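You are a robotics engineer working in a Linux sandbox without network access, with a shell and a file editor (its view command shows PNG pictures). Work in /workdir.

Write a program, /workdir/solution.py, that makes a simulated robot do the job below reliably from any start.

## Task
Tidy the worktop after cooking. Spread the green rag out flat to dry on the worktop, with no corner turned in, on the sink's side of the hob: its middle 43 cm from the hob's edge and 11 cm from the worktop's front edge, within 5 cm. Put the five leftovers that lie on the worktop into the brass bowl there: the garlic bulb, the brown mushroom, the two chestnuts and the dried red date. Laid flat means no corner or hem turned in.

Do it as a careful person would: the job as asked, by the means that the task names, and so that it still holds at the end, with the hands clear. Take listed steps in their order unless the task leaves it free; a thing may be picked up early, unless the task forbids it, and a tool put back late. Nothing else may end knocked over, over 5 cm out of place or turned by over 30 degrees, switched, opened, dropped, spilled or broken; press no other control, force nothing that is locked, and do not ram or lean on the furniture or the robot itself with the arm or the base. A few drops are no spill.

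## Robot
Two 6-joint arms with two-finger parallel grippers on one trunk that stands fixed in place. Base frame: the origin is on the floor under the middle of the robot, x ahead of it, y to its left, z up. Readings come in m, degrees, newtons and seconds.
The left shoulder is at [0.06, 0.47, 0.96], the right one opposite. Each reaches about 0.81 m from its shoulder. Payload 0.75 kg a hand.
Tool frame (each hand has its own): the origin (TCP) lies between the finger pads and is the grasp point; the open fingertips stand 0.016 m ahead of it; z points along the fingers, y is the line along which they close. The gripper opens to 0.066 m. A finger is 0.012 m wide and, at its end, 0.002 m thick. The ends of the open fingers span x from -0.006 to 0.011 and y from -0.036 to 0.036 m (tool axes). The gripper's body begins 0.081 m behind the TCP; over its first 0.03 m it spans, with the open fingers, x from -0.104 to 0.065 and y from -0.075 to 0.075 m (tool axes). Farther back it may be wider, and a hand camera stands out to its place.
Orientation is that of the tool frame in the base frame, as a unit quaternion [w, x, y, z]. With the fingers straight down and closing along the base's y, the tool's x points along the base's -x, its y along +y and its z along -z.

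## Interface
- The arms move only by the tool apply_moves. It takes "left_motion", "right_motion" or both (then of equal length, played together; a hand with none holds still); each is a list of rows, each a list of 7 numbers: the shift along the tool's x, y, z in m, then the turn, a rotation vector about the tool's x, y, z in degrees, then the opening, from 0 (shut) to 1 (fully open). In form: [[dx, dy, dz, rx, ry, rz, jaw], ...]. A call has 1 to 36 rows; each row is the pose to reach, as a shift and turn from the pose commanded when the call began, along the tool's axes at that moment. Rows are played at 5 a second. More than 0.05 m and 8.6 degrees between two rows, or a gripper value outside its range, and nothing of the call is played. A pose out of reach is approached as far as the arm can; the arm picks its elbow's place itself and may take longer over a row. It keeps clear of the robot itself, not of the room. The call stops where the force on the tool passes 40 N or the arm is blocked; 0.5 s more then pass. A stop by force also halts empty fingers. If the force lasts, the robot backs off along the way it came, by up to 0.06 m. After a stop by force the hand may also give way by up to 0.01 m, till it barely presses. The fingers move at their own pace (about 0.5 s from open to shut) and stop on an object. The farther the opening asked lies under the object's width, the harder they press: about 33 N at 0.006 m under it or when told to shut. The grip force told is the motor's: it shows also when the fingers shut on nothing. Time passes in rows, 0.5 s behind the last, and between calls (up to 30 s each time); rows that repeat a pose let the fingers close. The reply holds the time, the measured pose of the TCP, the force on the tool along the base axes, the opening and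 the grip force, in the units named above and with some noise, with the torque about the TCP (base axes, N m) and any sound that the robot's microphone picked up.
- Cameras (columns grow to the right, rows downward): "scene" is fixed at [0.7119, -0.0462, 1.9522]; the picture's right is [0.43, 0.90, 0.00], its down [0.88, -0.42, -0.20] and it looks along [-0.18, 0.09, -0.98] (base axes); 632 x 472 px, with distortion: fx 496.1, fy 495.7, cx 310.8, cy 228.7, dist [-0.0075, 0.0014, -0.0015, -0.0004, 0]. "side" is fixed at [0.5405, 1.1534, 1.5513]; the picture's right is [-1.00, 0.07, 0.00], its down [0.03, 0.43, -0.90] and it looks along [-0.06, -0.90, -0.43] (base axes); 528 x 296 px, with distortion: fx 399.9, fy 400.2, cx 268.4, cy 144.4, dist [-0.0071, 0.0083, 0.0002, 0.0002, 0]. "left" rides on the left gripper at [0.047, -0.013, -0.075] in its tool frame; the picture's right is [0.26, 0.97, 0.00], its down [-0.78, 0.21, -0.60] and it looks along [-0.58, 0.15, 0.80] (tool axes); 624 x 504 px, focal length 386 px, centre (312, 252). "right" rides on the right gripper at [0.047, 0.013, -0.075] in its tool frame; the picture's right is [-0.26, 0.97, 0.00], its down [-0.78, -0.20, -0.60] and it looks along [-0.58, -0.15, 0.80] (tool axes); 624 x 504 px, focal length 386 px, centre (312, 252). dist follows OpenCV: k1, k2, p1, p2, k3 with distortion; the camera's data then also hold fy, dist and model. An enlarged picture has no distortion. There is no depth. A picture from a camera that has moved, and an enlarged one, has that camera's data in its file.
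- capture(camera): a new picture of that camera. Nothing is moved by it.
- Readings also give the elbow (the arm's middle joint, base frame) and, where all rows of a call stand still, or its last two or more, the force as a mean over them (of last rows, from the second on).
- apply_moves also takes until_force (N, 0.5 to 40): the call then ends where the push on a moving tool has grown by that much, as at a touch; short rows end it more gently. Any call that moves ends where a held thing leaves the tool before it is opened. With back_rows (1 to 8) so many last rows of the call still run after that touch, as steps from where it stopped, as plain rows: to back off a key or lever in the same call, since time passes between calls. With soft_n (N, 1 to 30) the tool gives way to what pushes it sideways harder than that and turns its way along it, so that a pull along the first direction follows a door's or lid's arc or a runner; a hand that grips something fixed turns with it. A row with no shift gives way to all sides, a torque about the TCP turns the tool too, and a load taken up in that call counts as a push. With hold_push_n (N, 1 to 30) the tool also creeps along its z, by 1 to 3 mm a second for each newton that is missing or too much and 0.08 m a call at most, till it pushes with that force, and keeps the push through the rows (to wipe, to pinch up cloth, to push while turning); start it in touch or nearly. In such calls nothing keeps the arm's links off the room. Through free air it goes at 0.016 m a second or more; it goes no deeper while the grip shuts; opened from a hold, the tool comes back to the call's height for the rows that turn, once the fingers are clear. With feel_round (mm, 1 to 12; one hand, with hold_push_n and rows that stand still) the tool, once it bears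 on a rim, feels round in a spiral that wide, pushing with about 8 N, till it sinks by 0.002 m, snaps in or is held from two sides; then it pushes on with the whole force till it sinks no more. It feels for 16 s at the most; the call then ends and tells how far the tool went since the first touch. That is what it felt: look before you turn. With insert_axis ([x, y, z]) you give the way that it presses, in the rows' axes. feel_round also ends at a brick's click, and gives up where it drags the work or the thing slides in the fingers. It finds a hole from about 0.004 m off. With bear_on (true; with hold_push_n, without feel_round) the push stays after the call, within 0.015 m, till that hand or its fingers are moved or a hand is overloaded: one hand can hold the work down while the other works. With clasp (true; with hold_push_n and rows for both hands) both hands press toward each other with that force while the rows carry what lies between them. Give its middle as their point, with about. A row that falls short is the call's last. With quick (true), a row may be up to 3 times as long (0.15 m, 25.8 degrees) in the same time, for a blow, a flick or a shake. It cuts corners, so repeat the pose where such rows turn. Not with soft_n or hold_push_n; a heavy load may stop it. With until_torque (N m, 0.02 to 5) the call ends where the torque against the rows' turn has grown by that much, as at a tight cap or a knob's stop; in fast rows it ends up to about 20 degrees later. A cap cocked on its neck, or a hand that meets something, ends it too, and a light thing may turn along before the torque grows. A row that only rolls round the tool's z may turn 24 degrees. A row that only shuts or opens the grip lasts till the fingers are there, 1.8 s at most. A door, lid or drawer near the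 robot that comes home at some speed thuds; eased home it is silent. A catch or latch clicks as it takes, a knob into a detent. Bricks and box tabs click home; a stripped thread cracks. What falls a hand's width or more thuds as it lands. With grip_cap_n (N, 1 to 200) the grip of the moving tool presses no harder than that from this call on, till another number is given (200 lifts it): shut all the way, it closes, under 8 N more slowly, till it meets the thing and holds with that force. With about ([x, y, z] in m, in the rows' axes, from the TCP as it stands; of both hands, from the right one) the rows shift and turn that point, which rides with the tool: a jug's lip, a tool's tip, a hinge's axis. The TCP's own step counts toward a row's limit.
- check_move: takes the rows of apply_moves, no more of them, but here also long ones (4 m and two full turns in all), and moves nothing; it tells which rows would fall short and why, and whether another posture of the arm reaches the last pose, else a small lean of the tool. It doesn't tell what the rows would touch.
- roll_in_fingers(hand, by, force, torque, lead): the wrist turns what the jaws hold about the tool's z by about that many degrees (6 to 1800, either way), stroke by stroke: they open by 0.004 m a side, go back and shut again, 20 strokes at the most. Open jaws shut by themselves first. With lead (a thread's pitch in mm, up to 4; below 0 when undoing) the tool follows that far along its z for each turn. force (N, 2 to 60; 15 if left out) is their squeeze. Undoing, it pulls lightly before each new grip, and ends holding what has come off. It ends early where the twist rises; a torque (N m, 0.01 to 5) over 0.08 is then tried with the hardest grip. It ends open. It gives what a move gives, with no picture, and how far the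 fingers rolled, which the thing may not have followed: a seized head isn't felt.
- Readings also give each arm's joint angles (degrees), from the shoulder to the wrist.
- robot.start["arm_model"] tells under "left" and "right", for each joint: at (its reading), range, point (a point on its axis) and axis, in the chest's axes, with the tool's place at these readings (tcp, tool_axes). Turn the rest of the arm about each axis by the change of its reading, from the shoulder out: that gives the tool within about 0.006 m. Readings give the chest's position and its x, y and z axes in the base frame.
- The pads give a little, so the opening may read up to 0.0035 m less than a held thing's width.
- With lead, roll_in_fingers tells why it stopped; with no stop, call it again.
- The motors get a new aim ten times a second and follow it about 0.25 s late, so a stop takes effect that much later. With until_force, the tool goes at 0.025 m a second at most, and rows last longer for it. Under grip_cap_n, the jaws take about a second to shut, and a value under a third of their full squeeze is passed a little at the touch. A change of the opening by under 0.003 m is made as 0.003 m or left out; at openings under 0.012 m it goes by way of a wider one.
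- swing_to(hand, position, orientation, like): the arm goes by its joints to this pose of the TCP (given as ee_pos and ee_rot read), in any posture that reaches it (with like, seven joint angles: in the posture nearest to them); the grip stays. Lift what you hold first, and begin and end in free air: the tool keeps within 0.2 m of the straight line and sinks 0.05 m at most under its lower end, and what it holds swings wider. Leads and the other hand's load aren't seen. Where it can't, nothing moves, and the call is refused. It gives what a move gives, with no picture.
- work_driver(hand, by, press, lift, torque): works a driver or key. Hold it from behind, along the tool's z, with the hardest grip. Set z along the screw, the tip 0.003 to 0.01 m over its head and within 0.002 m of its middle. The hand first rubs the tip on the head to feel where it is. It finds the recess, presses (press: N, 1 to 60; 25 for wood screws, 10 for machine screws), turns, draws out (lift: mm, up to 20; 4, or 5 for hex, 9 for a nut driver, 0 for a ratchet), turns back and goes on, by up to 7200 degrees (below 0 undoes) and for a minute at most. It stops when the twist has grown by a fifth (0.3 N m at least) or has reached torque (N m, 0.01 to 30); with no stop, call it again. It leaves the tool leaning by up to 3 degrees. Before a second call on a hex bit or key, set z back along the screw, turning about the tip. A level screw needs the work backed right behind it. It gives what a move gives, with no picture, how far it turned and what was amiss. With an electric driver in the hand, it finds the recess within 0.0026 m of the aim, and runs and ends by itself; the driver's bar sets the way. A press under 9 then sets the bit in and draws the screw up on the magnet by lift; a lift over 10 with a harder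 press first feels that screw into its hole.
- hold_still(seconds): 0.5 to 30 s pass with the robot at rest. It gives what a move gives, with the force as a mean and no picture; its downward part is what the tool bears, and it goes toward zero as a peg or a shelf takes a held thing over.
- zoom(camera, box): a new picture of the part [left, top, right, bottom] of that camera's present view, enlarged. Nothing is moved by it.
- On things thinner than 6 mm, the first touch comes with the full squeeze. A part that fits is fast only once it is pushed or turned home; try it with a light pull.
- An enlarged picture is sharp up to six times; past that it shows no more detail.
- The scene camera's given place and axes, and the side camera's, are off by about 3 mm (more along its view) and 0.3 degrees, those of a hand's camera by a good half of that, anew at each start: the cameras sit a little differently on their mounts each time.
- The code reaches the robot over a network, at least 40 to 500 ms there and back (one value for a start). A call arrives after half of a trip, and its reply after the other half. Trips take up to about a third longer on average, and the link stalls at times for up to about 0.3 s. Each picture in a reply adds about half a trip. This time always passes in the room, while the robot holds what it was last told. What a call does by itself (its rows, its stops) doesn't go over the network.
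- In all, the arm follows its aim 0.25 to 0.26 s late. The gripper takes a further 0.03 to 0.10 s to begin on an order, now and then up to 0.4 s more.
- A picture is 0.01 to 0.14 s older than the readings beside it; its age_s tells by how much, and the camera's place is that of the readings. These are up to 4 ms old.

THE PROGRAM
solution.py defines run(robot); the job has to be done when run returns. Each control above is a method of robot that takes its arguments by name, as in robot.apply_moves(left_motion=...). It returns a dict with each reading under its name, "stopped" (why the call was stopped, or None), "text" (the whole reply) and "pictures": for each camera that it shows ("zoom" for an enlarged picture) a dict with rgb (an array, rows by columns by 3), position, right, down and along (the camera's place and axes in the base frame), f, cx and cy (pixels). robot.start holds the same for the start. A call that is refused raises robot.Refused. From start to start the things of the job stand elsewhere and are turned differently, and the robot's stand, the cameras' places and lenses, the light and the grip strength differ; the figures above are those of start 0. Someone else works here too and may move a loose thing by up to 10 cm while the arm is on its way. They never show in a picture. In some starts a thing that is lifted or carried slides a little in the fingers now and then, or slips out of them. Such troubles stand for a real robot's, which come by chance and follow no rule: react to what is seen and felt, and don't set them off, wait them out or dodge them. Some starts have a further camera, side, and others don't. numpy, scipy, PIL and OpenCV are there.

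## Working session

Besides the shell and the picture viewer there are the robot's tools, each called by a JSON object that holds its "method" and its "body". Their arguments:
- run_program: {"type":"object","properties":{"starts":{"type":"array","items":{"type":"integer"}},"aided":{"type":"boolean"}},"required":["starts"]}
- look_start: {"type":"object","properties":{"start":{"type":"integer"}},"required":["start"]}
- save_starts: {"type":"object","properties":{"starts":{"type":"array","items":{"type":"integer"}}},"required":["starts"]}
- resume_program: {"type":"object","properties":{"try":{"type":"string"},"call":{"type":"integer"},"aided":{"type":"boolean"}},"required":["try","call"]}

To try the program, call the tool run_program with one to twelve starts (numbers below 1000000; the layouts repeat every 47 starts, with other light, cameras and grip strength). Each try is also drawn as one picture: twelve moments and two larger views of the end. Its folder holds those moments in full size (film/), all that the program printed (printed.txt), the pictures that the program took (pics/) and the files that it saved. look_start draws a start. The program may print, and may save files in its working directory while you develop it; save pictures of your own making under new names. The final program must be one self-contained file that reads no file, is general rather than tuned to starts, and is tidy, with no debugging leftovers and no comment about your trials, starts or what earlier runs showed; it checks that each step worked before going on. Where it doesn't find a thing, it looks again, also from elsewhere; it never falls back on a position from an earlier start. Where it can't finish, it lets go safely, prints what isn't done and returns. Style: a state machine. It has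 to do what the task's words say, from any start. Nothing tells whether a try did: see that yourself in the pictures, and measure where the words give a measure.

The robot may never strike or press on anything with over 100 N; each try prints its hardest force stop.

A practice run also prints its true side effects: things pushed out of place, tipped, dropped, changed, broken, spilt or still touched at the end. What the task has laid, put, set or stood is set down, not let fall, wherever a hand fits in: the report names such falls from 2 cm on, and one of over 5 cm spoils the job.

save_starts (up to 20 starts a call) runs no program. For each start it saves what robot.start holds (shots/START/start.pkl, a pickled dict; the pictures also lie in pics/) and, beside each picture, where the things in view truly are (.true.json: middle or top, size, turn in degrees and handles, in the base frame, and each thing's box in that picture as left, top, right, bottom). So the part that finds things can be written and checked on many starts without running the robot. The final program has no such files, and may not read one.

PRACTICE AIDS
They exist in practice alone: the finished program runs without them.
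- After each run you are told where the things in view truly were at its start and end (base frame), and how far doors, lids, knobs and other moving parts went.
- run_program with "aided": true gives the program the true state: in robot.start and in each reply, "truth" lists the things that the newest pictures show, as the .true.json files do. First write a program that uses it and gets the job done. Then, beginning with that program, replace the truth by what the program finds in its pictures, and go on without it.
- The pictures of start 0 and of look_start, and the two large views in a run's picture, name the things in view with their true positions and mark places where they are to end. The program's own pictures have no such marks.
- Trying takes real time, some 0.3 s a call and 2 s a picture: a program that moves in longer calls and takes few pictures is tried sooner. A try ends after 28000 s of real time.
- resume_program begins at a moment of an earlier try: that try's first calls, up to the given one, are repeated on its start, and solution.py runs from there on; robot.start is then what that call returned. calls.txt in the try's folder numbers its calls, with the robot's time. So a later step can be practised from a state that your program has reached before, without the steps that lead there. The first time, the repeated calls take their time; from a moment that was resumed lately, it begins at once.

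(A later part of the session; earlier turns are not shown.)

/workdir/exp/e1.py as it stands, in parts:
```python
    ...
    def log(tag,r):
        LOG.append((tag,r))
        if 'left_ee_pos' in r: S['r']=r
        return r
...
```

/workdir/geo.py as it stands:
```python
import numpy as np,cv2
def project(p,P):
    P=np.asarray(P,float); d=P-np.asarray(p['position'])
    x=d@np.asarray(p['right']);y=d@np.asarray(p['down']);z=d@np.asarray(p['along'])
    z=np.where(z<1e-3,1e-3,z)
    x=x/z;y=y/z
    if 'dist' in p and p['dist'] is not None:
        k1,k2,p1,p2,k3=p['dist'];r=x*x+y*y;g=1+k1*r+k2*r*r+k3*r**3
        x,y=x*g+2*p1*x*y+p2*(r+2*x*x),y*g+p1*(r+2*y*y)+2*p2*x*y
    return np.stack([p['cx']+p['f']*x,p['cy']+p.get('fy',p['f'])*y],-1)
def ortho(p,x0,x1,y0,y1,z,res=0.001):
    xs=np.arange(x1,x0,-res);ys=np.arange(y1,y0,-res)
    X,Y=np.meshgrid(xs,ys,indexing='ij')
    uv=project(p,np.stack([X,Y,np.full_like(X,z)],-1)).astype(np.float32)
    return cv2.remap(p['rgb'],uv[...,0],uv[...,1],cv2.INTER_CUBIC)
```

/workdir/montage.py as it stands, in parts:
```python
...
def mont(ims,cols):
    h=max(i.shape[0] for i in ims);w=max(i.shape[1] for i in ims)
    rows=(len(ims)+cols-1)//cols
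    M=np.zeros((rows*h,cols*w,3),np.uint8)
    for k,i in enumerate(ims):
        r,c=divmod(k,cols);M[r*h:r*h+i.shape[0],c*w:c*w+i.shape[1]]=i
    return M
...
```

```bash
cd /workdir; ls runs/004_start0 runs/004_start0/pics | head -30; cat runs/004_start0/printed.txt | cut -c1-420 | head -60; head -5 runs/004_start0/calls.txt | cut -c1-300
```

```text
runs/004_start0:
calls.txt
film
film.png
log.pkl
pics
printed.txt
solution.py

runs/004_start0/pics:
000_left.json
000_left.png
000_right.json
000_right.png
000_scene.json
000_scene.png
000_side.json
000_side.png
001_zoom.json
001_zoom.png
002_zoom.json
002_zoom.png
003_zoom.json
003_zoom.png
008_left.json
008_left.png
012_left.json
012_left.png
017_left.json
017_left.png
/workdir/runs/004_start0
2.62 times; it has an f, cx and cy of its own {'position': array([ 0.7119, -0.0462,  1.9522]), 'right': array([0.4334, 0.9012, 0.    ]), 'down': array([ 0.8834, -0.4248, -0.1977]), 'along': array([-0.1782,  0.0857, -0.9803]), 'f': 1299.3, 'cx': 89.8, 'cy': 290.0, 'age_s': 0.068, 'rgb': (472, 632, 3)} 0.7787215709686279
2.62 times; it has an f, cx and cy of its own {'position': array([ 0.7119, -0.0462,  1.9522]), 'right': array([0.4334, 0.9012, 0.    ]), 'down': array([ 0.8834, -0.4248, -0.1977]), 'along': array([-0.1782,  0.0857, -0.9803]), 'f': 1299.9, 'cx': 346.7, 'cy': 166.8, 'age_s': 0.114, 'rgb': (472, 632, 3)} 0.6031723022460938
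2.61 times; it has an f, cx and cy of its own {'position': array([ 0.7119, -0.0462,  1.9522]), 'right': array([0.4334, 0.9012, 0.    ]), 'down': array([ 0.8834, -0.4248, -0.1977]), 'along': array([-0.1782,  0.0857, -0.9803]), 'f': 1296.9, 'cx': 587.8, 'cy': 51.4, 'age_s': 0.063, 'rgb': (472, 632, 3)} 0.5896644592285156
left 9 t 3.6 err mm [-1.9  0.2  3. ] deg [-0.4  0.2  0.2] F [-19.9, 12.2, -9.9] None [] 1.4
t: 3.6
left_ee_pos: [0.4981, 0.2002, 1.023]
left_ee_rot: [-0.001, 0.257, 0.966, -0.004]
left_wrist_force: [-19.9, 12.2, -9.9]
left_wrist_torque: [-0.28, -0.25, 0.06]
left_opening: 0.0659
left_finger_force: 0.1
left_joint angles: [31.4, 34.4, 0.0, 46.3, 0.5, 99.4, 1.7]
left_elbow: [0.246, 0.356, 1.174]
right_ee_pos: [0.2615, -0.1276, 1.1479]
right_ee_rot: [-0.003, -0.001, 1.0, -0.004]
right_wrist_force: [-1.5, -2.2, -3.3]
right_wrist_torque: [0.15, -0.1, -0.01]
right_opening: 0.0659
right_finger_force: 0.0
right_joint angles: [59.6, 11.6, 0.0, 57.8, 0.0, 111.3, 59.4]
right_elbow: [0.1198, -0.368, 1.242]
left joints allow a turn about the tool's z of: [170.0, -170.0]
chest position: [-0.0, 0.0002, 0.9602]
chest axes: [[1.0, 0.0, 0.0], [0.0, 1.0, 0.0], [0.0, 0.0, 1.0]]
dict_keys(['stopped', 'text', 't', 'left_ee_pos', 'left_ee_rot', 'left_wrist_force', 'left_wrist_torque', 'left_opening', 'left_finger_force', 'left_joint angles', 'left_elbow', 'right_ee_pos', 'right_ee_rot', 'right_wrist_force', 'right_wrist_torque', 'right_opening', 'right_finger_force', 'right_joint angles', 'right_elbow', "left joints allow a turn about the tool's z of", 'chest position', 'chest axes', 'truth', 
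left 1 t 4.8 err mm [0.7 0.9 0.4] deg [ 0.   0.1 -0.1] F [-8.3, 5.0, -1.7] None [] 0.6
left 1 t 5.7 err mm [1.1 0.6 0.2] deg [ 0.   0.  -0.1] F [-3.4, 2.2, 1.4] None [] 0.5
cap ['stopped', 'text', 'taken', 'truth', 'pictures'] 0.9
left 4 t 7.8 err mm [-1.4 -2.1  2.6] deg [-0.3 -0.8 -0. ] F [2.4, -0.1, 6.6] None [] 0.8
left 1 t 8.8 err mm [-0.4  1.1 -4. ] deg [-0.1  0.7  0.3] F [-23.2, 8.1, -7.0] None [] 0.5
left 1 t 9.7 err mm [ 0.6  1.4 -2.9] deg [0.1 0.7 0.2] F [-18.9, 8.4, -5.6] None [] 0.6
cap ['stopped', 'text', 'taken', 'truth', 'pictures'] 0.6
left 6 t 12.0 err mm [  1.2   0.  -16. ] deg [ 1.3  0.8 -0.1] F [19.5, -14.9, 2.7] None [] 0.9
left 1 t 13.2 err mm [ 0.3 -0.4 -3.1] deg [ 0.5 -0.1 -0.3] F [14.4, -11.8, -0.8] None [] 0.9
left 1 t 14.2 err mm [-0.4 -0.9  0.8] deg [ 0.1 -0.2 -0.2] F [16.6, -13.0, -0.5] None [] 0.5
cap ['stopped', 'text', 'taken', 'truth', 'pictures'] 0.6
left 2 t 15.7 err mm [-0.3 -0.9 12.6] deg [-0.7 -0.7  0.1] F [11.0, -9.8, 4.6] None [] 0.6
left 1 t 16.6 err mm [ 0.  -0.6  9. ] deg [-0.9 -0.7  0.1] F [3.4, -3.8, 4.9] None [] 0.4
left 1 t 17.6 err mm [-0.3 -0.4  2.7] deg [-0.6 -0.2  0. ] F [-0.6, -0.2, 3.8] None [] 0.4
cap ['stopped', 'text', 'taken', 'truth', 'pictures'] 0.9
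left 6 t 20.0 err mm [-0.9  1.1 -5. ] deg [ 0.5  0.3 -0.5] F [-21.0, 15.5, -6.5] None [] 1.0
left 1 t 20.9 err mm [ 0.1  0.1 -1.9] deg [0.2 0.2 0. ] F [-12.6, 8.6, -2.2] None [] 0.4
left 1 t 21.9 err mm [ 0.2  0.1 -1.9] deg [0.2 0.2 0.1] F [-16.3, 12.3, -6.3] None [] 0.5
cap ['stopped', 'text', 'taken', 'truth', 'pictures'] 0.7
left 8 t 24.7 err mm [-0.8  1.5  3.8] deg [0.1 0.  0.7] F [-22.0, 18.7, -5.3] None [] 1.4
left 1 t 25.8 err mm [-0.1 -1.7  1.7] deg [-0.2 -0.3 -0.4] F [-17.5, 13.6, -2.3] None [] 0.9
left 1 t 26.7 err mm [ 1.5 -0.6  0. ] deg [-0.3 -0.2 -0.3] F [-0.3, -0.1, 3.9] None [] 0.5
cap ['stopped', 'text', 'taken', 'truth', 'pictures'] 0.7
left 2 t 28.2 err mm [  1.1   1.3 -13.4] deg [0.9 0.9 0.3] F [16.7, -12.9, 3.4] None [] 0.7
left 1 t 29.2 err mm [ -0.2   1.8 -14.8] deg [0.9 1.1 0.1] F [19.0, -16.0, -1.1] None [] 0.5
left 1 t 30.2 err mm [-0.7  0.5 -3.4] deg [ 0.3  0.3 -0. ] F [2.4, -1.6, -6.2] None [] 0.5
cap ['stopped', 'text', 'taken', 'truth', 'pictures'] 0.9
left 3 t 32.0 err mm [-2.4  1.2 32.2] deg [-1.5 -1.6 -0. ] F [-21.2, 18.9, -3.6] None [] 0.9
left 2 t 33.1 err mm [ 1.  -2.2  3.1] deg [-0.6 -0.4 -0.1] F [-9.8, 8.0, 0.4] None [] 0.6
left 1 t 34.1 err mm [ 1.4 -1.1  2.1] deg [-0.2 -0.4  0. ] F [-5.6, 2.9, 2.8] None [] 0.5
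cap ['stopped', 'text', 'taken', 'truth', 'pictures'] 0.7
left 8 t 36.9 err mm [  2.7  -3.  -19. ] deg [0.7 1.1 0. ] F [18.9, -12.2, 2.6] None [] 1.2
left 1 t 37.9 err mm [-2.6  2.9 -4.2] deg [0.6 1.1 0. ] F [1.4, -1.3, -7.4] None [] 0.9
left 1 t 38.9 err mm [-0.8  2.   0.1] deg [0.1 0.2 0.1] F [2.8, -0.9, -5.2] None [] 0.6
1 0.2 s zoom
2 0.6 s zoom
3 0.9 s zoom
4 3.6 s apply_moves
5 4.8 s apply_moves
```

```bash
cd /workdir; python3 -c "
import pickle,cv2,montage
L=pickle.load(open('runs/004_start0/log.pkl','rb'))
z=[r['pictures']['zoom']['rgb'][:,:,::-1] for t,r in L if t=='zoom']
c=[list(r['pictures'].values())[0]['rgb'][:,:,::-1] for t,r in L if t=='cap']
cv2.imwrite('v/a.png',montage.mont(z[1:]+[c[i] for i in (1,2,3,6,7,11,12)],3))
print([r for t,r in L if t=='cap'][0]['text'],[r for t,r in L if t=='cap'][0]['taken'])
print([r for t,r in L if t=='cap'][0]['truth'])
"
```

```text
taken 
[{'name': 'green rag', 'centre': [0.56, 0.299, 0.881], 'corners': [[0.625, 0.239, 0.881], [0.591, 0.381, 0.881], [0.495, 0.359, 0.881], [0.528, 0.216, 0.881]], 'top_z': 0.886, 'own_corners': [[0.495, 0.359, 0.881], [0.528, 0.216, 0.881], [0.625, 0.239, 0.881], [0.591, 0.381, 0.881]], 'lies_open': 1.0}, {'name': 'worktop', 'top': [0.64, -0.1, 0.88], 'size': [0.42, 0.28], 'yaw': -90.0}, {'name': 'dried jujube', 'centre': [0.485, -0.275, 0.888], 'size': [0.021, 0.032, 0.017], 'yaw': -90.0, 'tilt': 0, 'foot_top_z': [0.88, 0.897]}, {'name': 'brass bowl', 'centre': [0.515, -0.114, 0.908], 'size': [0.124, 0.124, 0.056], 'yaw': -90.0, 'tilt': 0, 'foot_top_z': [0.88, 0.936]}, {'name': 'garlic bulb', 'centre': [0.597, -0.22, 0.898], 'size': [0.05, 0.05, 0.036], 'yaw': -6.0, 'tilt': 10, 'foot_top_z': [0.874, 0.921]}, {'name': 'shiitake mushroom', 'centre': [0.566, 0.041, 0.897], 'size': [0.052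, 0.052, 0.034], 'yaw': -33.0, 'tilt': 0, 'foot_top_z': [0.88, 0.914]}, {'name': 'chestnut', 'centre': [0.485, 0.075, 0.89], 'size': [0.033, 0.032, 0.019], 'yaw': -90.0, 'tilt': 0, 'foot_top_z': [0.88, 0.899]}, {'name': 'chestnut', 'centre': [0.485, 0.13, 0.89], 'size': [0.033, 0.032, 0.019], 'yaw': -90.0, 'tilt': 0, 'foot_top_z': [0.88, 0.899]}, {'name': 'scourer bowl', 'centre': [0.901, 0.212, 0.912], 'size': [0.2, 0.19, 0.064], 'yaw': -90.0, 'tilt': 0, 'foot_top_z': [0.88, 0.944]}, {'name': 'steel scourer', 'centre': [0.901, 0.212, 0.901], 'size': [0.074, 0.074, 0.035], 'yaw': -90.0, 'tilt': 0, 'foot_top_z': [0.884, 0.919]}]
```

View /workdir/v/a.png

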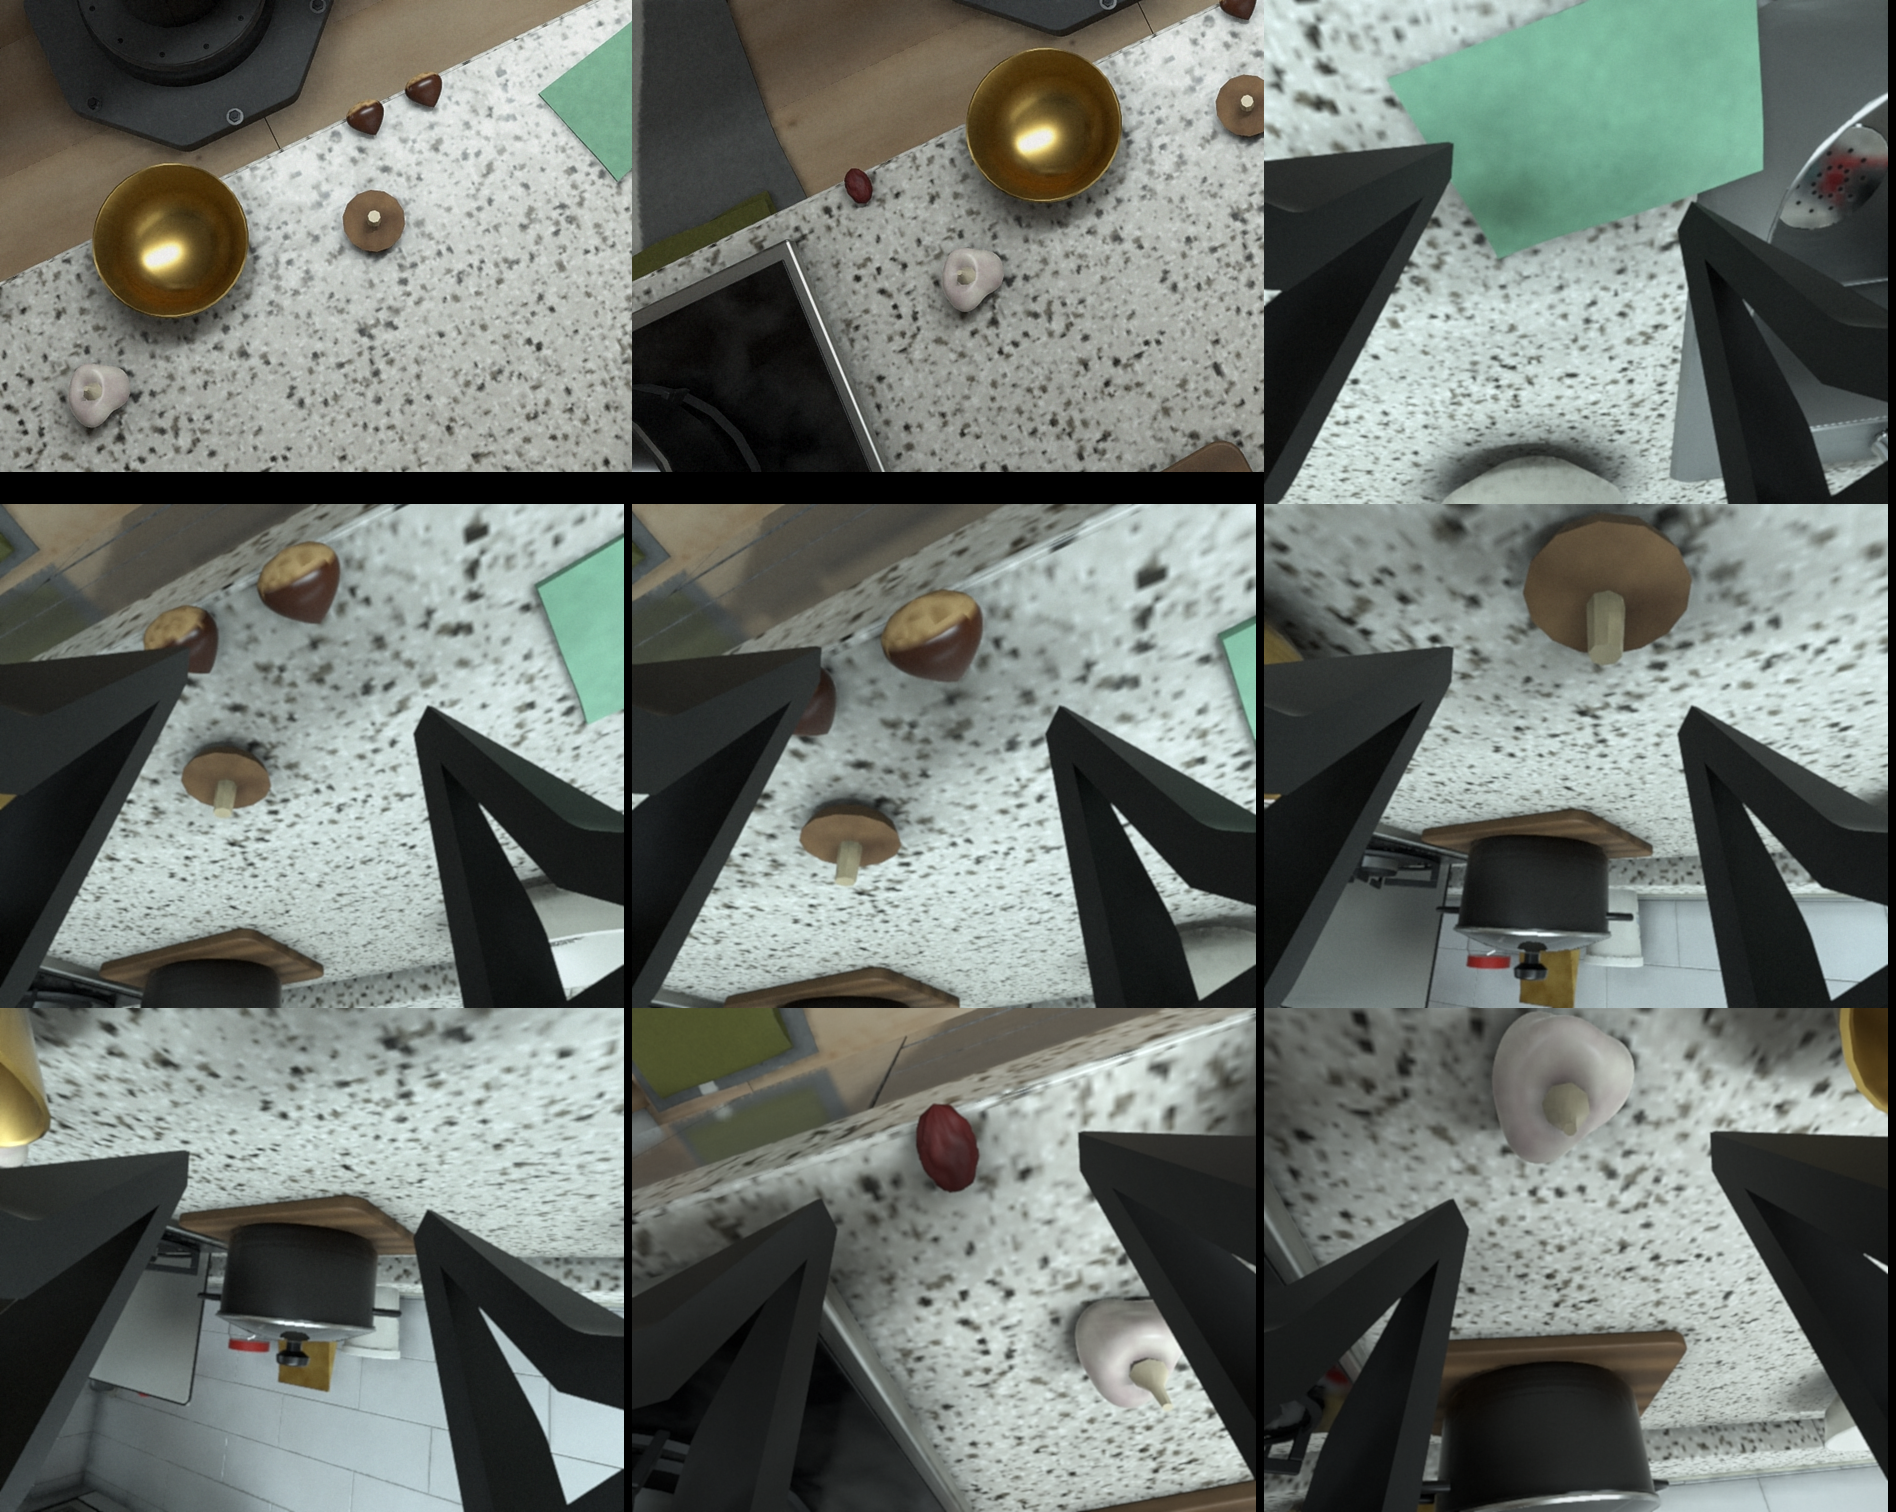

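```bash
cd /workdir; cat > reg.py <<'E'
import numpy as np,cv2
from scipy.spatial.transform import Rotation as Rot
from scipy.optimize import least_squares
from geo import project
TOP=0.88
X0,X1,Y0,Y1,RES=0.40,0.90,-0.50,0.50,0.001
def grid(x0,x1,y0,y1,z,res=RES):
    X,Y=np.meshgrid(x0+res*np.arange(int(round((x1-x0)/res))),y0+res*np.arange(int(round((y1-y0)/res))),indexing='ij')
    return np.stack([X,Y,np.full_like(X,z)],-1)
G=grid(X0,X1,Y0,Y1,TOP)
def warp(p,img,G):
    uv=project(p,G).astype(np.float32)
    h,w=img.shape[:2]
    ok=(uv[...,0]>1)&(uv[...,0]<w-2)&(uv[...,1]>1)&(uv[...,1]<h-2)
    return cv2.remap(img,uv[...,0],uv[...,1],cv2.INTER_LINEAR),ok,uv
def band(g,ok):
    w=ok.astype(np.float32); g=g.astype(np.float32)
    bl=lambda s:cv2.GaussianBlur(g*w,(0,0),s)/(cv2.GaussianBlur(w,(0,0),s)+1e-4)
    lo=bl(6)
    return (bl(1.0)-lo)/(lo+10)*w
def make_map(pics):
    acc=np.zeros(G.shape[:2],np.float32);n=acc.copy()
    for p in pics:
        g,ok,_=warp(p,cv2.cvtColor(p['rgb'],cv2.COLOR_RGB2GRAY),G)
        w=(p['f']/1000)**4
        acc+=band(g,ok)*w;n+=ok*w
    return (acc/(n+1e-6)).astype(np.float32)
def camR(p): return np.stack([p['right'],p['down'],p['along']],1)
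def withpose(p,c,R):
    q=dict(p);q.update(position=c,right=R[:,0],down=R[:,1],along=R[:,2]);return q
def finger_mask(p):
    g=cv2.GaussianBlur(cv2.cvtColor(p['rgb'],cv2.COLOR_RGB2GRAY),(0,0),2)
    dark=(g<0.4*np.percentile(g,85)).astype(np.uint8)
    dark=cv2.morphologyEx(dark,cv2.MORPH_OPEN,np.ones((21,21),np.uint8))
    return cv2.dilate(dark,np.ones((9,9),np.uint8))
def matches(M,p,search,half=14,step=12):
    gray=cv2.GaussianBlur(cv2.cvtColor(p['rgb'],cv2.COLOR_RGB2GRAY),(0,0),0.8)
    g,ok,uv=warp(p,gray,G)
    fm,_,_=warp(p,finger_mask(p),G)
    d=G-p['position'];r=np.linalg.norm(d,axis=-1)
    ok&=(fm==0)&(r*r/(-d[...,2])/p['f']<0.003)
    B=band(g,ok)
    full=cv2.erode(ok.astype(np.uint8),np.ones((2*half+1,)*2,np.uint8),borderValue=0)
    out=[]
    H,W=M.shape
    for i in range(half,H-half,step):
        for j in range(half,W-half,step):
            if not full[i,j]: continue
            T=B[i-half:i+half+1,j-half:j+half+1]
            if T.std()<0.015: continue
            a,b=max(0,i-half-search),max(0,j-half-search)
            S=cv2.matchTemplate(M[a:i+half+search+1,b:j+half+search+1],T,cv2.TM_CCOEFF_NORMED)
            _,s,_,(v,u)=cv2.minMaxLoc(S)
            if s<0.5 or u in(0,S.shape[0]-1) or v in (0,S.shape[1]-1): continue
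            du=0.5*(S[u-1,v]-S[u+1,v])/(S[u-1,v]-2*s+S[u+1,v]-1e-9);dv=0.5*(S[u,v-1]-S[u,v+1])/(S[u,v-1]-2*s+S[u,v+1]-1e-9)
            out.append([X0+RES*(a+half+u+du),Y0+RES*(b+half+v+dv),TOP,*uv[i,j],s])
    return np.array(out).reshape(-1,6)
def register(M,p,verbose=False):
    K=np.array([[p['f'],0,p['cx']],[0,p['f'],p['cy']],[0,0,1]])
    q=p
    for search,tol in((45,8),(10,3),(4,2)):
        m=matches(M,q,search)
        if len(m)<8: return None
        R=camR(q);rv=Rot.from_matrix(R.T).as_rotvec();tv=-R.T@q['position']
        ok,rv,tv,inl=cv2.solvePnPRansac(m[:,:3].copy(),m[:,3:5].copy(),K,None,rv.copy(),tv.copy(),True,300,tol)
        if not ok or len(inl)<8: return None
        inl=inl.ravel()
        R=Rot.from_rotvec(rv.ravel()).as_matrix().T;c=-R@tv.ravel()
        q=withpose(p,c,R)
        e=np.linalg.norm(project(q,m[inl,:3])-m[inl,3:5],axis=1)
        if verbose: print('   ',len(m),len(inl),e.mean().round(2),m[inl,5].mean().round(2),end='')
    return q
E
cat > t_reg.py <<'E'
import pickle,reg,numpy as np,time,sys
from scipy.spatial.transform import Rotation as Rot
np.set_printoptions(suppress=True,linewidth=200)
L=pickle.load(open(sys.argv[1],'rb'))
M=reg.make_map([L[0][1]['pictures']['scene']]+[r['pictures']['zoom'] for t,r in L if t=='zoom'])
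def qR(q): return Rot.from_quat([q[1],q[2],q[3],q[0]]).as_matrix()
last=None
for t,r in L:
    if 'left_ee_pos' in r: last=r
    for h in('left','right'):
        if h in r.get('pictures',{}):
            p=r['pictures'][h];t0=time.time()
            q=reg.register(M,p,True)
            if q is None: print(h,'fail');continue
            D=reg.camR(q)@reg.camR(p).T
            tcp=np.array(last[h+'_ee_pos']);true=q['position']+D@(tcp-p['position'])
            Rt=qR(last[h+'_ee_rot'])
            print(h,tcp,'dTCP',((true-tcp)*1000).round(1),'rot tool',(Rt.T@np.degrees(Rot.from_matrix(D).as_rotvec())).round(1),last[h+'_joint angles'],round(time.time()-t0,2))
E
python3 t_reg.py runs/004_start0/log.pkl
```

```text
    398 130 2.19 0.8    322 74 0.41 0.85    346 56 0.27 0.87left [0.2655 0.1172 1.1226] dTCP [5.9 2.3 7.5] rot tool [-3.1 -2.3 -0.8] [59.8, 12.2, 0.0, 62.0, 0.0, 106.4, 59.7] 0.68
    469 243 0.8 0.85    420 53 0.92 0.88    245 35 0.28 0.88right [ 0.2614 -0.1276  1.1478] dTCP [12.5  0.   4.2] rot tool [-0.6  2.8  0.9] [59.6, 11.6, 0.0, 57.8, 0.0, 111.2, 59.4] 0.73
    592 90 0.28 0.92    569 40 0.05 0.99    556 28 0.23 0.97left [0.5011 0.2006 1.0202] dTCP [-0.6  9.7  2.7] rot tool [-4.   0.5  0.2] [31.4, 35.0, 0.0, 45.6, 0.0, 99.4, 1.2] 0.74
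    410 94 2.19 0.87    319 25 0.3 0.94    360 21 0.13 0.97left [0.5506 0.2814 0.9771] dTCP [-5.8  5.8  0.1] rot tool [-5.3 -0.4  0.1] [21.0, 37.1, 0.0, 50.4, 0.1, 93.2, 1.1] 0.63
    374 61 0.45 0.86    367 20 0.05 0.95    364 15 0.11 0.93left [0.4846 0.1291 0.9708] dTCP [-1.2  7.3  1.5] rot tool [-4.5  0.9  1.7] [38.9, 32.1, 0.0, 60.9, -0.3, 77.0, 0.7] 0.59
    246 41 6.52 0.75    143 8 0.39 0.71left fail
    409 46 0.57 0.88    421 22 0.06 0.99    422 14 0.21 0.96left [0.4852 0.1301 0.9681] dTCP [-2.5  5.1  1.9] rot tool [-4.3 -2.5  0.5] [38.7, 42.6, 0.0, 42.1, -0.1, 95.7, 38.7] 0.62
    316 77 0.39 0.83    328 41 0.14 0.92    327 26 0.11 0.94left [0.5615 0.0394 0.98  ] dTCP [-3.2  5.8 -2.2] rot tool [-4.   0.8  2.3] [40.7, 47.9, 0.0, 35.4, -0.2, 66.5, 0.5] 0.53
    199 61 0.42 0.81    201 28 0.12 0.92    202 20 0.07 0.94left [0.5593 0.0405 0.9466] dTCP [-3.9  5.8 -2.1] rot tool [-3.8  0.8  2.8] [40.8, 47.0, 0.0, 43.1, -0.5, 60.3, 0.9] 0.42
    341 42 2.86 0.79    228 16 0.43 0.83    322 10 0.07 0.95left [ 0.6014 -0.0011  0.9721] dTCP [-4.3  3.2 -2.9] rot tool [-2.9  1.3  3.4] [41.3, 53.3, 0.0, 32.7, -1.4, 48.6, 1.7] 0.52
    505 108 0.75 0.88    515 42 0.08 0.96    502 32 0.05 0.97left [0.4992 0.202  1.0201] dTCP [-2.2  6.9  2.5] rot tool [-4.7  0.7  1.2] [31.5, 25.1, 0.0, 62.9, -0.2, 82.3, 1.5] 0.68
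    510 178 1.38 0.83    489 48 0.56 0.85    474 34 0.13 0.89left [0.2983 0.3025 1.1014] dTCP [1.3 8.6 6. ] rot tool [-4.8  0.6  0. ] [35.0, -12.5, 0.0, 95.8, 0.1, 96.7, 5.1] 0.66
    495 84 0.37 0.93    458 32 0.45 0.92    352 22 0.11 0.96right [ 0.5011 -0.2499  1.0195] dTCP [9.8 2.9 1.2] rot tool [-2.2  1.1  1.3] [26.5, 28.0, 0.0, 57.8, 0.0, 94.1, 1.4] 0.63
    266 29 2.46 0.91    105 13 2.71 0.89    37 9 0.46 0.89right [ 0.4846 -0.2751  0.9398] dTCP [ 8.9  3.2 -1.6] rot tool [-0.6  1.7  2.2] [24.6, 23.7, 0.0, 80.0, 0.2, 76.1, 24.6] 0.43
    281 65 0.28 0.93    254 26 0.08 0.98    251 18 0.04 0.99right [ 0.5915 -0.2197  0.9697] dTCP [ 8.4  2.2 -1.1] rot tool [-2.   0.4  1.9] [25.2, 39.1, 0.0, 49.5, -0.1, 76.2, 0.0] 0.49
    346 113 0.26 0.89    340 35 0.04 0.98    335 24 0.05 0.98right [ 0.5139 -0.1124  0.9933] dTCP [ 8.3  1.9 -1.2] rot tool [-2.   0.4  1.7] [38.2, 36.4, 0.0, 49.8, 0.1, 78.5, -0.1] 0.53
```

```bash
cd /workdir; python3 - <<'E'
s=open('reg.py').read()
i=s.index('def register')
s=s[:i]+'''def fit(p,m):
    R0=camR(p);c0=np.array(p['position'])
    def res(x):
        R=Rot.from_rotvec(x[3:]).as_matrix()@R0;c=c0+x[:3]
        d=np.stack([(m[:,3]-p['cx'])/p['f'],(m[:,4]-p['cy'])/p['f'],np.ones(len(m))],1)@R.T
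        v=m[:,:3]-c;r=np.linalg.norm(v,axis=1,keepdims=True)
        e=(d/np.linalg.norm(d,axis=1,keepdims=True)-v/r)
        return (e/(0.0004/r+0.001)).ravel()
    s=least_squares(res,np.zeros(6),loss='cauchy',x_scale=[.01]*3+[.05]*3)
    e=np.linalg.norm(s.fun.reshape(-1,3),axis=1)
    return withpose(p,c0+s.x[:3],Rot.from_rotvec(s.x[3:]).as_matrix()@R0),e
def register(M,p,verbose=False):
    q=p
    for search,tol in((45,8),(10,3),(4,2)):
        m=matches(M,q,search)
        if len(m)<8: return None
        H,inl=cv2.findHomography(m[:,:2]*1000,m[:,3:5],cv2.RANSAC,tol)
        if H is None or inl.sum()<8: return None
        q,e=fit(q,m[inl.ravel()>0])
        if verbose: print('   ',len(m),inl.sum(),np.median(e).round(2),end='')
    return q
'''
open('reg.py','w').write(s)
E
python3 t_reg.py runs/004_start0/log.pkl
```

```text
    398 208 0.69    430 404 0.18    410 408 0.18left [0.2655 0.1172 1.1226] dTCP [1.8 2.8 2.7] rot tool [-3.2 -3.3 -0.7] [59.8, 12.2, 0.0, 62.0, 0.0, 106.4, 59.7] 0.58
    469 363 0.22    415 392 0.13    391 390 0.13right [ 0.2614 -0.1276  1.1478] dTCP [ 6.9 -0.2 -1.7] rot tool [-0.5  1.6  0.8] [59.6, 11.6, 0.0, 57.8, 0.0, 111.2, 59.4] 0.65
    592 521 0.37    567 545 0.17    554 529 0.16left [0.5011 0.2006 1.0202] dTCP [-1.6  7.4  3.5] rot tool [-4.7  0.7 -0.1] [31.4, 35.0, 0.0, 45.6, 0.0, 99.4, 1.2] 0.67
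    410 322 0.44    368 339 0.16    357 338 0.15left [0.5506 0.2814 0.9771] dTCP [-3.1  6.7  4.6] rot tool [-4.8  0.7  0.3] [21.0, 37.1, 0.0, 50.4, 0.1, 93.2, 1.1] 0.54
    374 348 0.48    365 362 0.1    365 359 0.09left [0.4846 0.1291 0.9708] dTCP [-1.4  7.4  1.6] rot tool [-4.5  0.8  1.7] [38.9, 32.1, 0.0, 60.9, -0.3, 77.0, 0.7] 0.52
    246 210 0.51    236 230 0.09    232 231 0.1left [0.4847 0.1296 0.9327] dTCP [-1.5  7.7  1.3] rot tool [-4.3  0.8  2.2] [38.6, 32.7, 0.0, 67.2, 0.2, 69.6, 0.6] 0.45
    409 354 0.62    421 421 0.14    422 422 0.14left [0.4852 0.1301 0.9681] dTCP [-2.   4.4  2.5] rot tool [-4.3 -2.3  0.1] [38.7, 42.6, 0.0, 42.1, -0.1, 95.7, 38.7] 0.53
    316 313 0.4    330 327 0.09    328 328 0.09left [0.5615 0.0394 0.98  ] dTCP [-3.5  6.3 -2.1] rot tool [-3.9  0.8  2.4] [40.7, 47.9, 0.0, 35.4, -0.2, 66.5, 0.5] 0.44
    199 199 0.48    200 200 0.07    201 201 0.07left [0.5593 0.0405 0.9466] dTCP [-3.7  5.8 -2.1] rot tool [-3.7  0.7  2.8] [40.8, 47.0, 0.0, 43.1, -0.5, 60.3, 0.9] 0.35
    341 328 0.52    319 319 0.11    318 318 0.11left [ 0.6014 -0.0011  0.9721] dTCP [-5.3  3.9 -4.5] rot tool [-3.   0.7  3.5] [41.3, 53.3, 0.0, 32.7, -1.4, 48.6, 1.7] 0.44
    505 462 0.39    513 493 0.14    501 487 0.13left [0.4992 0.202  1.0201] dTCP [-2.   7.4  2.3] rot tool [-4.6  0.7  1.3] [31.5, 25.1, 0.0, 62.9, -0.2, 82.3, 1.5] 0.57
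    510 467 0.42    490 467 0.21    472 470 0.21left [0.2983 0.3025 1.1014] dTCP [1.9 9.4 5.4] rot tool [-4.8  0.6  0.2] [35.0, -12.5, 0.0, 95.8, 0.1, 96.7, 5.1] 0.58
    495 465 0.25    460 453 0.11    454 451 0.11right [ 0.5011 -0.2499  1.0195] dTCP [ 8.3  2.5 -0.7] rot tool [-2.1  0.5  1.3] [26.5, 28.0, 0.0, 57.8, 0.0, 94.1, 1.4] 0.54
    266 235 0.34    224 214 0.15    222 214 0.14right [ 0.4846 -0.2751  0.9398] dTCP [ 7.2  2.1 -0.9] rot tool [-1.6  1.1  2. ] [24.6, 23.7, 0.0, 80.0, 0.2, 76.1, 24.6] 0.41
    281 247 0.29    254 249 0.12    251 245 0.11right [ 0.5915 -0.2197  0.9697] dTCP [ 8.3  2.3 -1.1] rot tool [-2.   0.4  1.9] [25.2, 39.1, 0.0, 49.5, -0.1, 76.2, 0.0] 0.4
    346 334 0.27    338 337 0.11    337 332 0.11right [ 0.5139 -0.1124  0.9933] dTCP [ 8.1  1.9 -1.1] rot tool [-2.   0.4  1.8] [38.2, 36.4, 0.0, 49.8, 0.1, 78.5, -0.1] 0.45
```

```bash
cd /workdir; cat > kin.py <<'E'
import numpy as np
from scipy.spatial.transform import Rotation as Rot
J6=[0,1,3,4,5,6]
def qR(q): return Rot.from_quat([q[1],q[2],q[3],q[0]]).as_matrix()
def toolR(yaw,tilt):
    a,t=np.radians([yaw,tilt]); z=np.array([np.sin(t)*np.cos(a),np.sin(t)*np.sin(a),-np.cos(t)]); y=np.array([-np.sin(a),np.cos(a),0])
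    return np.stack([np.cross(y,z),y,z],1)
class Kin:
    def __init__(s,start,h):
        m=start['arm_model'][h];c=np.array(start['chest position'])
        s.at=np.radians(m['at'])[J6];s.pt=np.array(m['point'])[J6]+c;s.ax=np.array(m['axis'])[J6];s.ax/=np.linalg.norm(s.ax,axis=1,keepdims=True)
        s.p=np.array(m['tcp'])+c;s.R=Rot.from_matrix(np.array(m['tool_axes']).T).as_matrix()
    def fk(s,q):
        R=np.eye(3);t=np.zeros(3);A=[];P=[]
        Rs=Rot.from_rotvec(s.ax*(q-s.at)[:,None]).as_matrix()
        for Rj,a,p in zip(Rs,s.ax,s.pt):
            A.append(R@a);P.append(R@p+t);t=t+R@(p-Rj@p);R=R@Rj
        p=R@s.p+t;A=np.array(A)
        return p,R@s.R,np.vstack([np.cross(A,p-np.array(P)).T,A.T])
    def ik(s,p,R,q):
        q=q.copy()
        for _ in range(40):
            a,B,J=s.fk(q);e=np.r_[p-a,Rot.from_matrix(R@B.T).as_rotvec()]
            if np.abs(e).max()<1e-6:break
            d=np.linalg.solve(J.T@J+1e-6*np.eye(6),J.T@e);q+=d*min(1,0.3/np.abs(d).max())
        return q
E
cat > t_fr.py <<'E'
import pickle,numpy as np,re
from kin import *
np.set_printoptions(suppress=True,linewidth=200,precision=2)
L=pickle.load(open('runs/004_start0/log.pkl','rb'))
st=L[0][1]
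plan=[('left',[0.50,0.2,1.02],-30,0),('left',[0.55,0.28,0.98],-20,0),('left',[0.485,0.13,0.97],-38,10),('left',[0.485,0.13,0.93],-38,10),('left',[0.485,0.13,0.97],0,0),
('left',[0.56,0.04,0.98],-40,30),('left',[0.56,0.04,0.95],-40,30),('left',[0.60,0.0,0.97],-40,45),('left',[0.5,0.2,1.02],-30,10),('left',[0.3,0.3,1.1],-30,0),
('right',[0.5,-0.25,1.02],25,0),('right',[0.485,-0.275,0.94],0,0),('right',[0.59,-0.22,0.97],25,15),('right',[0.515,-0.114,0.99],38,15)]
K={h:Kin(st,h) for h in('left','right')}
C={h:(np.array(st[h+'_ee_pos']),qR(st[h+'_ee_rot'])) for h in K}
last=st
for k,r in enumerate([r for t,r in L if t=='move']):
    h,p,y,t=plan[k//3];R=toolR(y,t)
    p0=np.array(last[h+'_ee_pos']);R0=qR(last[h+'_ee_rot']);pc,Rc=C[h]
    C[h]=(pc+Rc@R0.T@(np.array(p)-p0),Rc@R0.T@R)
    q0=np.radians(last[h+'_joint angles'])[J6]
    q=np.radians(r[h+'_joint angles'])[J6];a,B,J=K[h].fk(q)
    qm=K[h].ik(np.array(r[h+'_ee_pos']),qR(r[h+'_ee_rot']),q)
    qc=K[h].ik(*C[h],q)
    tau=J.T@np.r_[r[h+'_wrist_force'],r[h+'_wrist_torque']]
    print(h[0],'fk',((a-r[h+'_ee_pos'])*1000).round(1),'dq',np.degrees(q-q0).round(1),'lag',np.degrees(qc-qm),'tau',tau)
    last=r
E
python3 t_fr.py
```

```text
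l fk [ 0.1  0.6 -0.2] dq [-28.4  22.2 -15.7   0.5  -7.  -58. ] lag [ 0.09  0.42 -0.16 -0.48 -0.24 -0.19] tau [-0.04  3.27  6.1   0.08  4.3   0.06]
l fk [0.2 0.2 0.6] dq [ 0.   0.6 -0.7 -0.5  0.1 -0.5] lag [ 0.23  0.24  0.23 -0.51 -0.57  0.07] tau [-0.    0.69  2.36  0.1   2.34  0.03]
l fk [0.1 0.3 0.8] dq [ 0.   0.   0.   0.  -0.1  0. ] lag [ 0.35  0.03  0.64 -0.51 -0.76  0.32] tau [-0.02 -0.61  0.56  0.08  1.17 -0.04]
l fk [-0.2 -0.1  0. ] dq [-9.9  0.5  6.5  0.  -7.7  0.1] lag [ 0.02  0.95 -0.63 -0.43  0.31  0.1 ] tau [-0.44 -3.07 -2.08 -0.18 -0.13  0.03]
l fk [0.  0.1 0.5] dq [-0.5  1.3 -1.1  0.3  1.2  0. ] lag [ 0.26  0.58 -0.77 -0.79  0.18  0.01] tau [0.41 2.9  6.33 0.05 4.52 0.01]
l fk [ 0.2  0.1 -0.3] dq [ 0.   0.3 -0.6 -0.2  0.3 -0.2] lag [ 0.48 -0.09 -0.13 -0.93 -0.45  0.03] tau [-0.63  2.56  5.48 -0.08  4.07  0.07]
l fk [0.2 0.1 0.3] dq [ 17.8  -3.2  10.3  -0.7 -16.3  -0.4] lag [ 0.36 -1.71  0.3  -0.59 -0.4   0.12] tau [-0.29 -1.27 -5.98 -0.04 -4.58  0.02]
l fk [-0.1  0.2  0.1] dq [ 0.1 -1.4  0.1  0.   0.1  0. ] lag [ 0.19 -2.06  0.33 -0.12 -0.29  0.19] tau [ 0.15  0.37 -3.91 -0.08 -3.83 -0.05]
l fk [-0.4  0.2 -0.6] dq [ 0.  -0.4  0.1  0.3  0.   0. ] lag [ 0.01 -2.02  0.39  0.11 -0.28  0.19] tau [-0.2   0.37 -4.43 -0.15 -4.25  0.04]
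l fk [-0.3 -0.1  0.1] dq [-0.1  0.   5.4  0.3 -6.3  0.1] lag [-0.05 -0.87  0.75  0.04 -0.81  0.02] tau [ 0.45 -2.48 -4.79  0.01 -2.78 -0.06]
l fk [ 0.2  0.6 -0.3] dq [-0.2  0.   0.8  0.2 -1.  -0.2] lag [ 0.    0.27  0.4  -0.25 -0.45  0.04] tau [ 0.45 -2.38 -2.47  0.07 -0.78 -0.01]
l fk [ 0.2  0.6 -0.2] dq [ 0.   0.6  0.1  0.  -0.1  0. ] lag [ 0.08  0.8  -0.06 -0.64  0.04  0.19] tau [ 0.27 -1.87 -0.99  0.09  0.12  0.02]
l fk [0.2 0.2 0.2] dq [  0.1   9.6 -23.9  -0.4  25.4  37.7] lag [ 0.1   0.78 -0.98 -0.45  0.44  0.51] tau [ 0.57  3.08  6.23  0.13  4.88 -0.03]
l fk [-0.1  0.1  0.5] dq [ 0.   0.3 -1.2  0.1  0.7  0.3] lag [ 0.11  0.44 -0.74 -0.42  0.2   0.51] tau [ 0.7   1.44  3.64  0.15  3.4  -0.07]
l fk [-0.2  0.1  0.5] dq [0.  0.  0.  0.  0.  0.1] lag [ 0.12  0.06 -0.4  -0.39 -0.07  0.41] tau [ 0.35  3.09  5.22  0.06  3.91 -0.04]
l fk [-0.1  0.3 -0.2] dq [  2.2   4.6  -6.3  -0.8 -28.5 -37.1] lag [ 0.01  0.52 -0.49 -0.11 -0.57 -0.45] tau [ 0.06  3.16  6.4  -0.02  5.88 -0.01]
l fk [-0.2 -0.  -0.1] dq [ 0.   0.4 -0.2  0.7 -0.7 -1.2] lag [-0.08  0.52 -0.29 -0.2  -0.39 -0.17] tau [0.69 1.32 4.22 0.15 4.32 0.03]
l fk [ 0.1  0.2 -0.5] dq [-0.2  0.3 -0.2  0.   0.   0.1] lag [ 0.06  0.29  0.03 -0.55 -0.18  0.28] tau [ 0.18 -2.29 -1.24 -0.   -0.07 -0.03]
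l fk [0.2 0.6 0.3] dq [ 0.   0.3  7.1 -0.5 -5.9  0.6] lag [ 0.11 -1.05  0.39 -0.29 -0.44  0.04] tau [-0.71 -2.43 -4.81 -0.16 -3.71  0.03]
l fk [ 0.2  0.4 -0.4] dq [ 0.  -0.2  0.7  0.2 -0.3 -0.2] lag [ 0.23 -2.18  0.15 -0.3  -0.51  0.08] tau [-0.17  0.32 -3.86 -0.1  -4.03  0.  ]
l fk [0.4 0.4 0.4] dq [ 0.1 -1.  -0.1  0.   0.   0. ] lag [ 0.22 -2.38  0.02 -0.27 -0.61  0.07] tau [-0.23  3.74  1.66 -0.12 -0.19 -0.03]
l fk [ 0.3  0.4 -0.3] dq [  0.5   3.2  -9.3  -0.6 -11.4   0.8] lag [ 0.17  0.5  -0.4  -0.35 -0.83  0.02] tau [-0.19  1.78  4.96  0.04  4.78  0.02]
l fk [ 0.5  0.6 -0.2] dq [ 0.   3.1 -1.1  0.  -0.5  0. ] lag [ 0.14  0.46 -0.09 -0.63 -0.41  0.07] tau [ 0.25 -0.33  1.45 -0.02  1.83 -0.03]
l fk [0.2 0.4 0.4] dq [ 0.   0.   0.  -0.3  0.2  0. ] lag [ 0.11  0.01  0.99 -0.48 -0.66  0.06] tau [ 1.07 -2.44 -0.86  0.33  0.1   0.09]
l fk [-0.5  0.3  0. ] dq [ -9.5 -26.2  30.5   1.1  32.5   0. ] lag [ 0.09 -1.82  0.24 -0.47  0.5   0.01] tau [ 0.23 -0.75 -5.65  0.06 -4.84  0.01]
l fk [ 0.3  0.3 -0.3] dq [-0.3 -1.7  0.   0.   1.6 -0.2] lag [ 0.26 -1.85 -0.41 -0.55 -0.03  0.16] tau [ 0.17  3.56  1.75  0.   -0.48  0.02]
l fk [ 0.1 -0.1  0. ] dq [ 0.  -0.3 -0.3  0.1 -0.4  0. ] lag [ 0.42 -1.65 -0.67 -0.58 -0.22  0.2 ] tau [-0.34  3.2   1.55 -0.15 -0.04 -0.02]
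l fk [ 0.4  0.  -0. ] dq [  4.2 -38.1  32.5  -0.1  13.    4.1] lag [ 0.41 -0.78  0.2  -0.35  0.38  0.19] tau [-0.21 -0.21 -3.97 -0.13 -2.81 -0.06]
l fk [-0.2  0.3  0.4] dq [-0.2 -0.2  0.3  0.4  1.3 -0.2] lag [ 0.25  0.41 -0.   -0.49  0.31  0.05] tau [-0.21 -0.7  -1.82 -0.06 -1.09  0.01]
l fk [ 0.1  0.4 -0.2] dq [-0.5  0.7  0.1  0.   0.1 -0.3] lag [ 0.5   1.   -0.31 -0.56  0.17  0.31] tau [ 0.49 -0.51  1.17  0.23  0.95  0.02]
r fk [-0.2  0.2  0.1] dq [-33.   15.7   0.7   0.7 -16.6 -57.6] lag [ 0.1   0.6  -0.5  -0.57 -0.45 -0.24] tau [0.19 2.5  6.37 0.02 4.73 0.06]
r fk [-0.2  0.1  0.1] dq [ 0.   0.6 -0.5 -0.6 -0.6 -0.4] lag [ 0.16  0.61 -0.59 -0.65 -0.23 -0.11] tau [-0.    2.48  6.51  0.09  4.89  0.04]
r fk [ 0.1  0.  -0.1] dq [ 0.   0.1 -0.1 -0.1 -0.1  0. ] lag [ 0.18  0.55 -0.59 -0.59  0.05 -0.01] tau [-0.13  1.21  3.88  0.08  3.17  0.06]
r fk [-0.3  0.5  0.1] dq [ -1.7  -1.7  20.6  -0.1 -17.   22.7] lag [-0.02 -1.84  0.68 -0.49 -0.54  0.53] tau [ 0.16 -0.76 -6.06 -0.09 -4.19 -0.08]
r fk [-0.4  0.1  0.5] dq [-0.1 -2.4  1.3  0.  -0.8  0.7] lag [-0.08 -1.91  0.7  -0.3  -0.34  0.29] tau [ 0.05 -0.55 -5.92 -0.03 -4.3  -0.07]
r fk [-0.   0.4  0.4] dq [-0.1 -0.2  0.3  0.3 -0.2 -0.2] lag [-0.02 -1.7   0.33 -0.46  0.02  0.16] tau [ 0.59 -0.06 -4.3   0.15 -3.47  0.01]
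r fk [-0.   0.3  0.4] dq [  0.5  12.9 -28.8  -0.3   0.1 -24.3] lag [ 0.21  0.43 -0.73 -0.48 -0.03 -0.  ] tau [ 0.06  3.27  7.08 -0.02  5.2   0.03]
r fk [0.4 0.  0.3] dq [ 0.   2.4 -1.6  0.   0.  -0.2] lag [ 0.38  0.33 -0.56 -0.56  0.1   0.12] tau [0.16 3.79 7.4  0.07 5.35 0.05]
r fk [ 0.4 -0.2  0.4] dq [ 0.1  0.1 -0.1  0.   0.  -0.1] lag [ 0.44  0.09 -0.22 -0.65  0.21  0.38] tau [-0.13 -3.08 -3.22 -0.07 -1.48  0.  ]
r fk [-0.3  0.4  0.1] dq [13.  -0.2  0.7 -0.2  2.3  0.2] lag [ 0.33 -2.05 -0.44 -0.31  0.1   0.14] tau [-0.23  4.69  3.08 -0.16  0.48 -0.03]
r fk [-0.4 -0.1 -0.1] dq [ 0.  -2.4 -0.4  0.   0.2  0. ] lag [ 0.16 -2.07  0.06  0.08 -0.3  -0.14] tau [-0.58  1.12 -1.96 -0.32 -2.41 -0.05]
r fk [0.1 0.3 0.3] dq [ 0.  -0.1  0.   0.4 -0.2 -0.3] lag [-0.02 -1.81  0.18  0.03 -0.33 -0.01] tau [ 0.86 -0.5  -3.6   0.22 -3.18  0.02]
```

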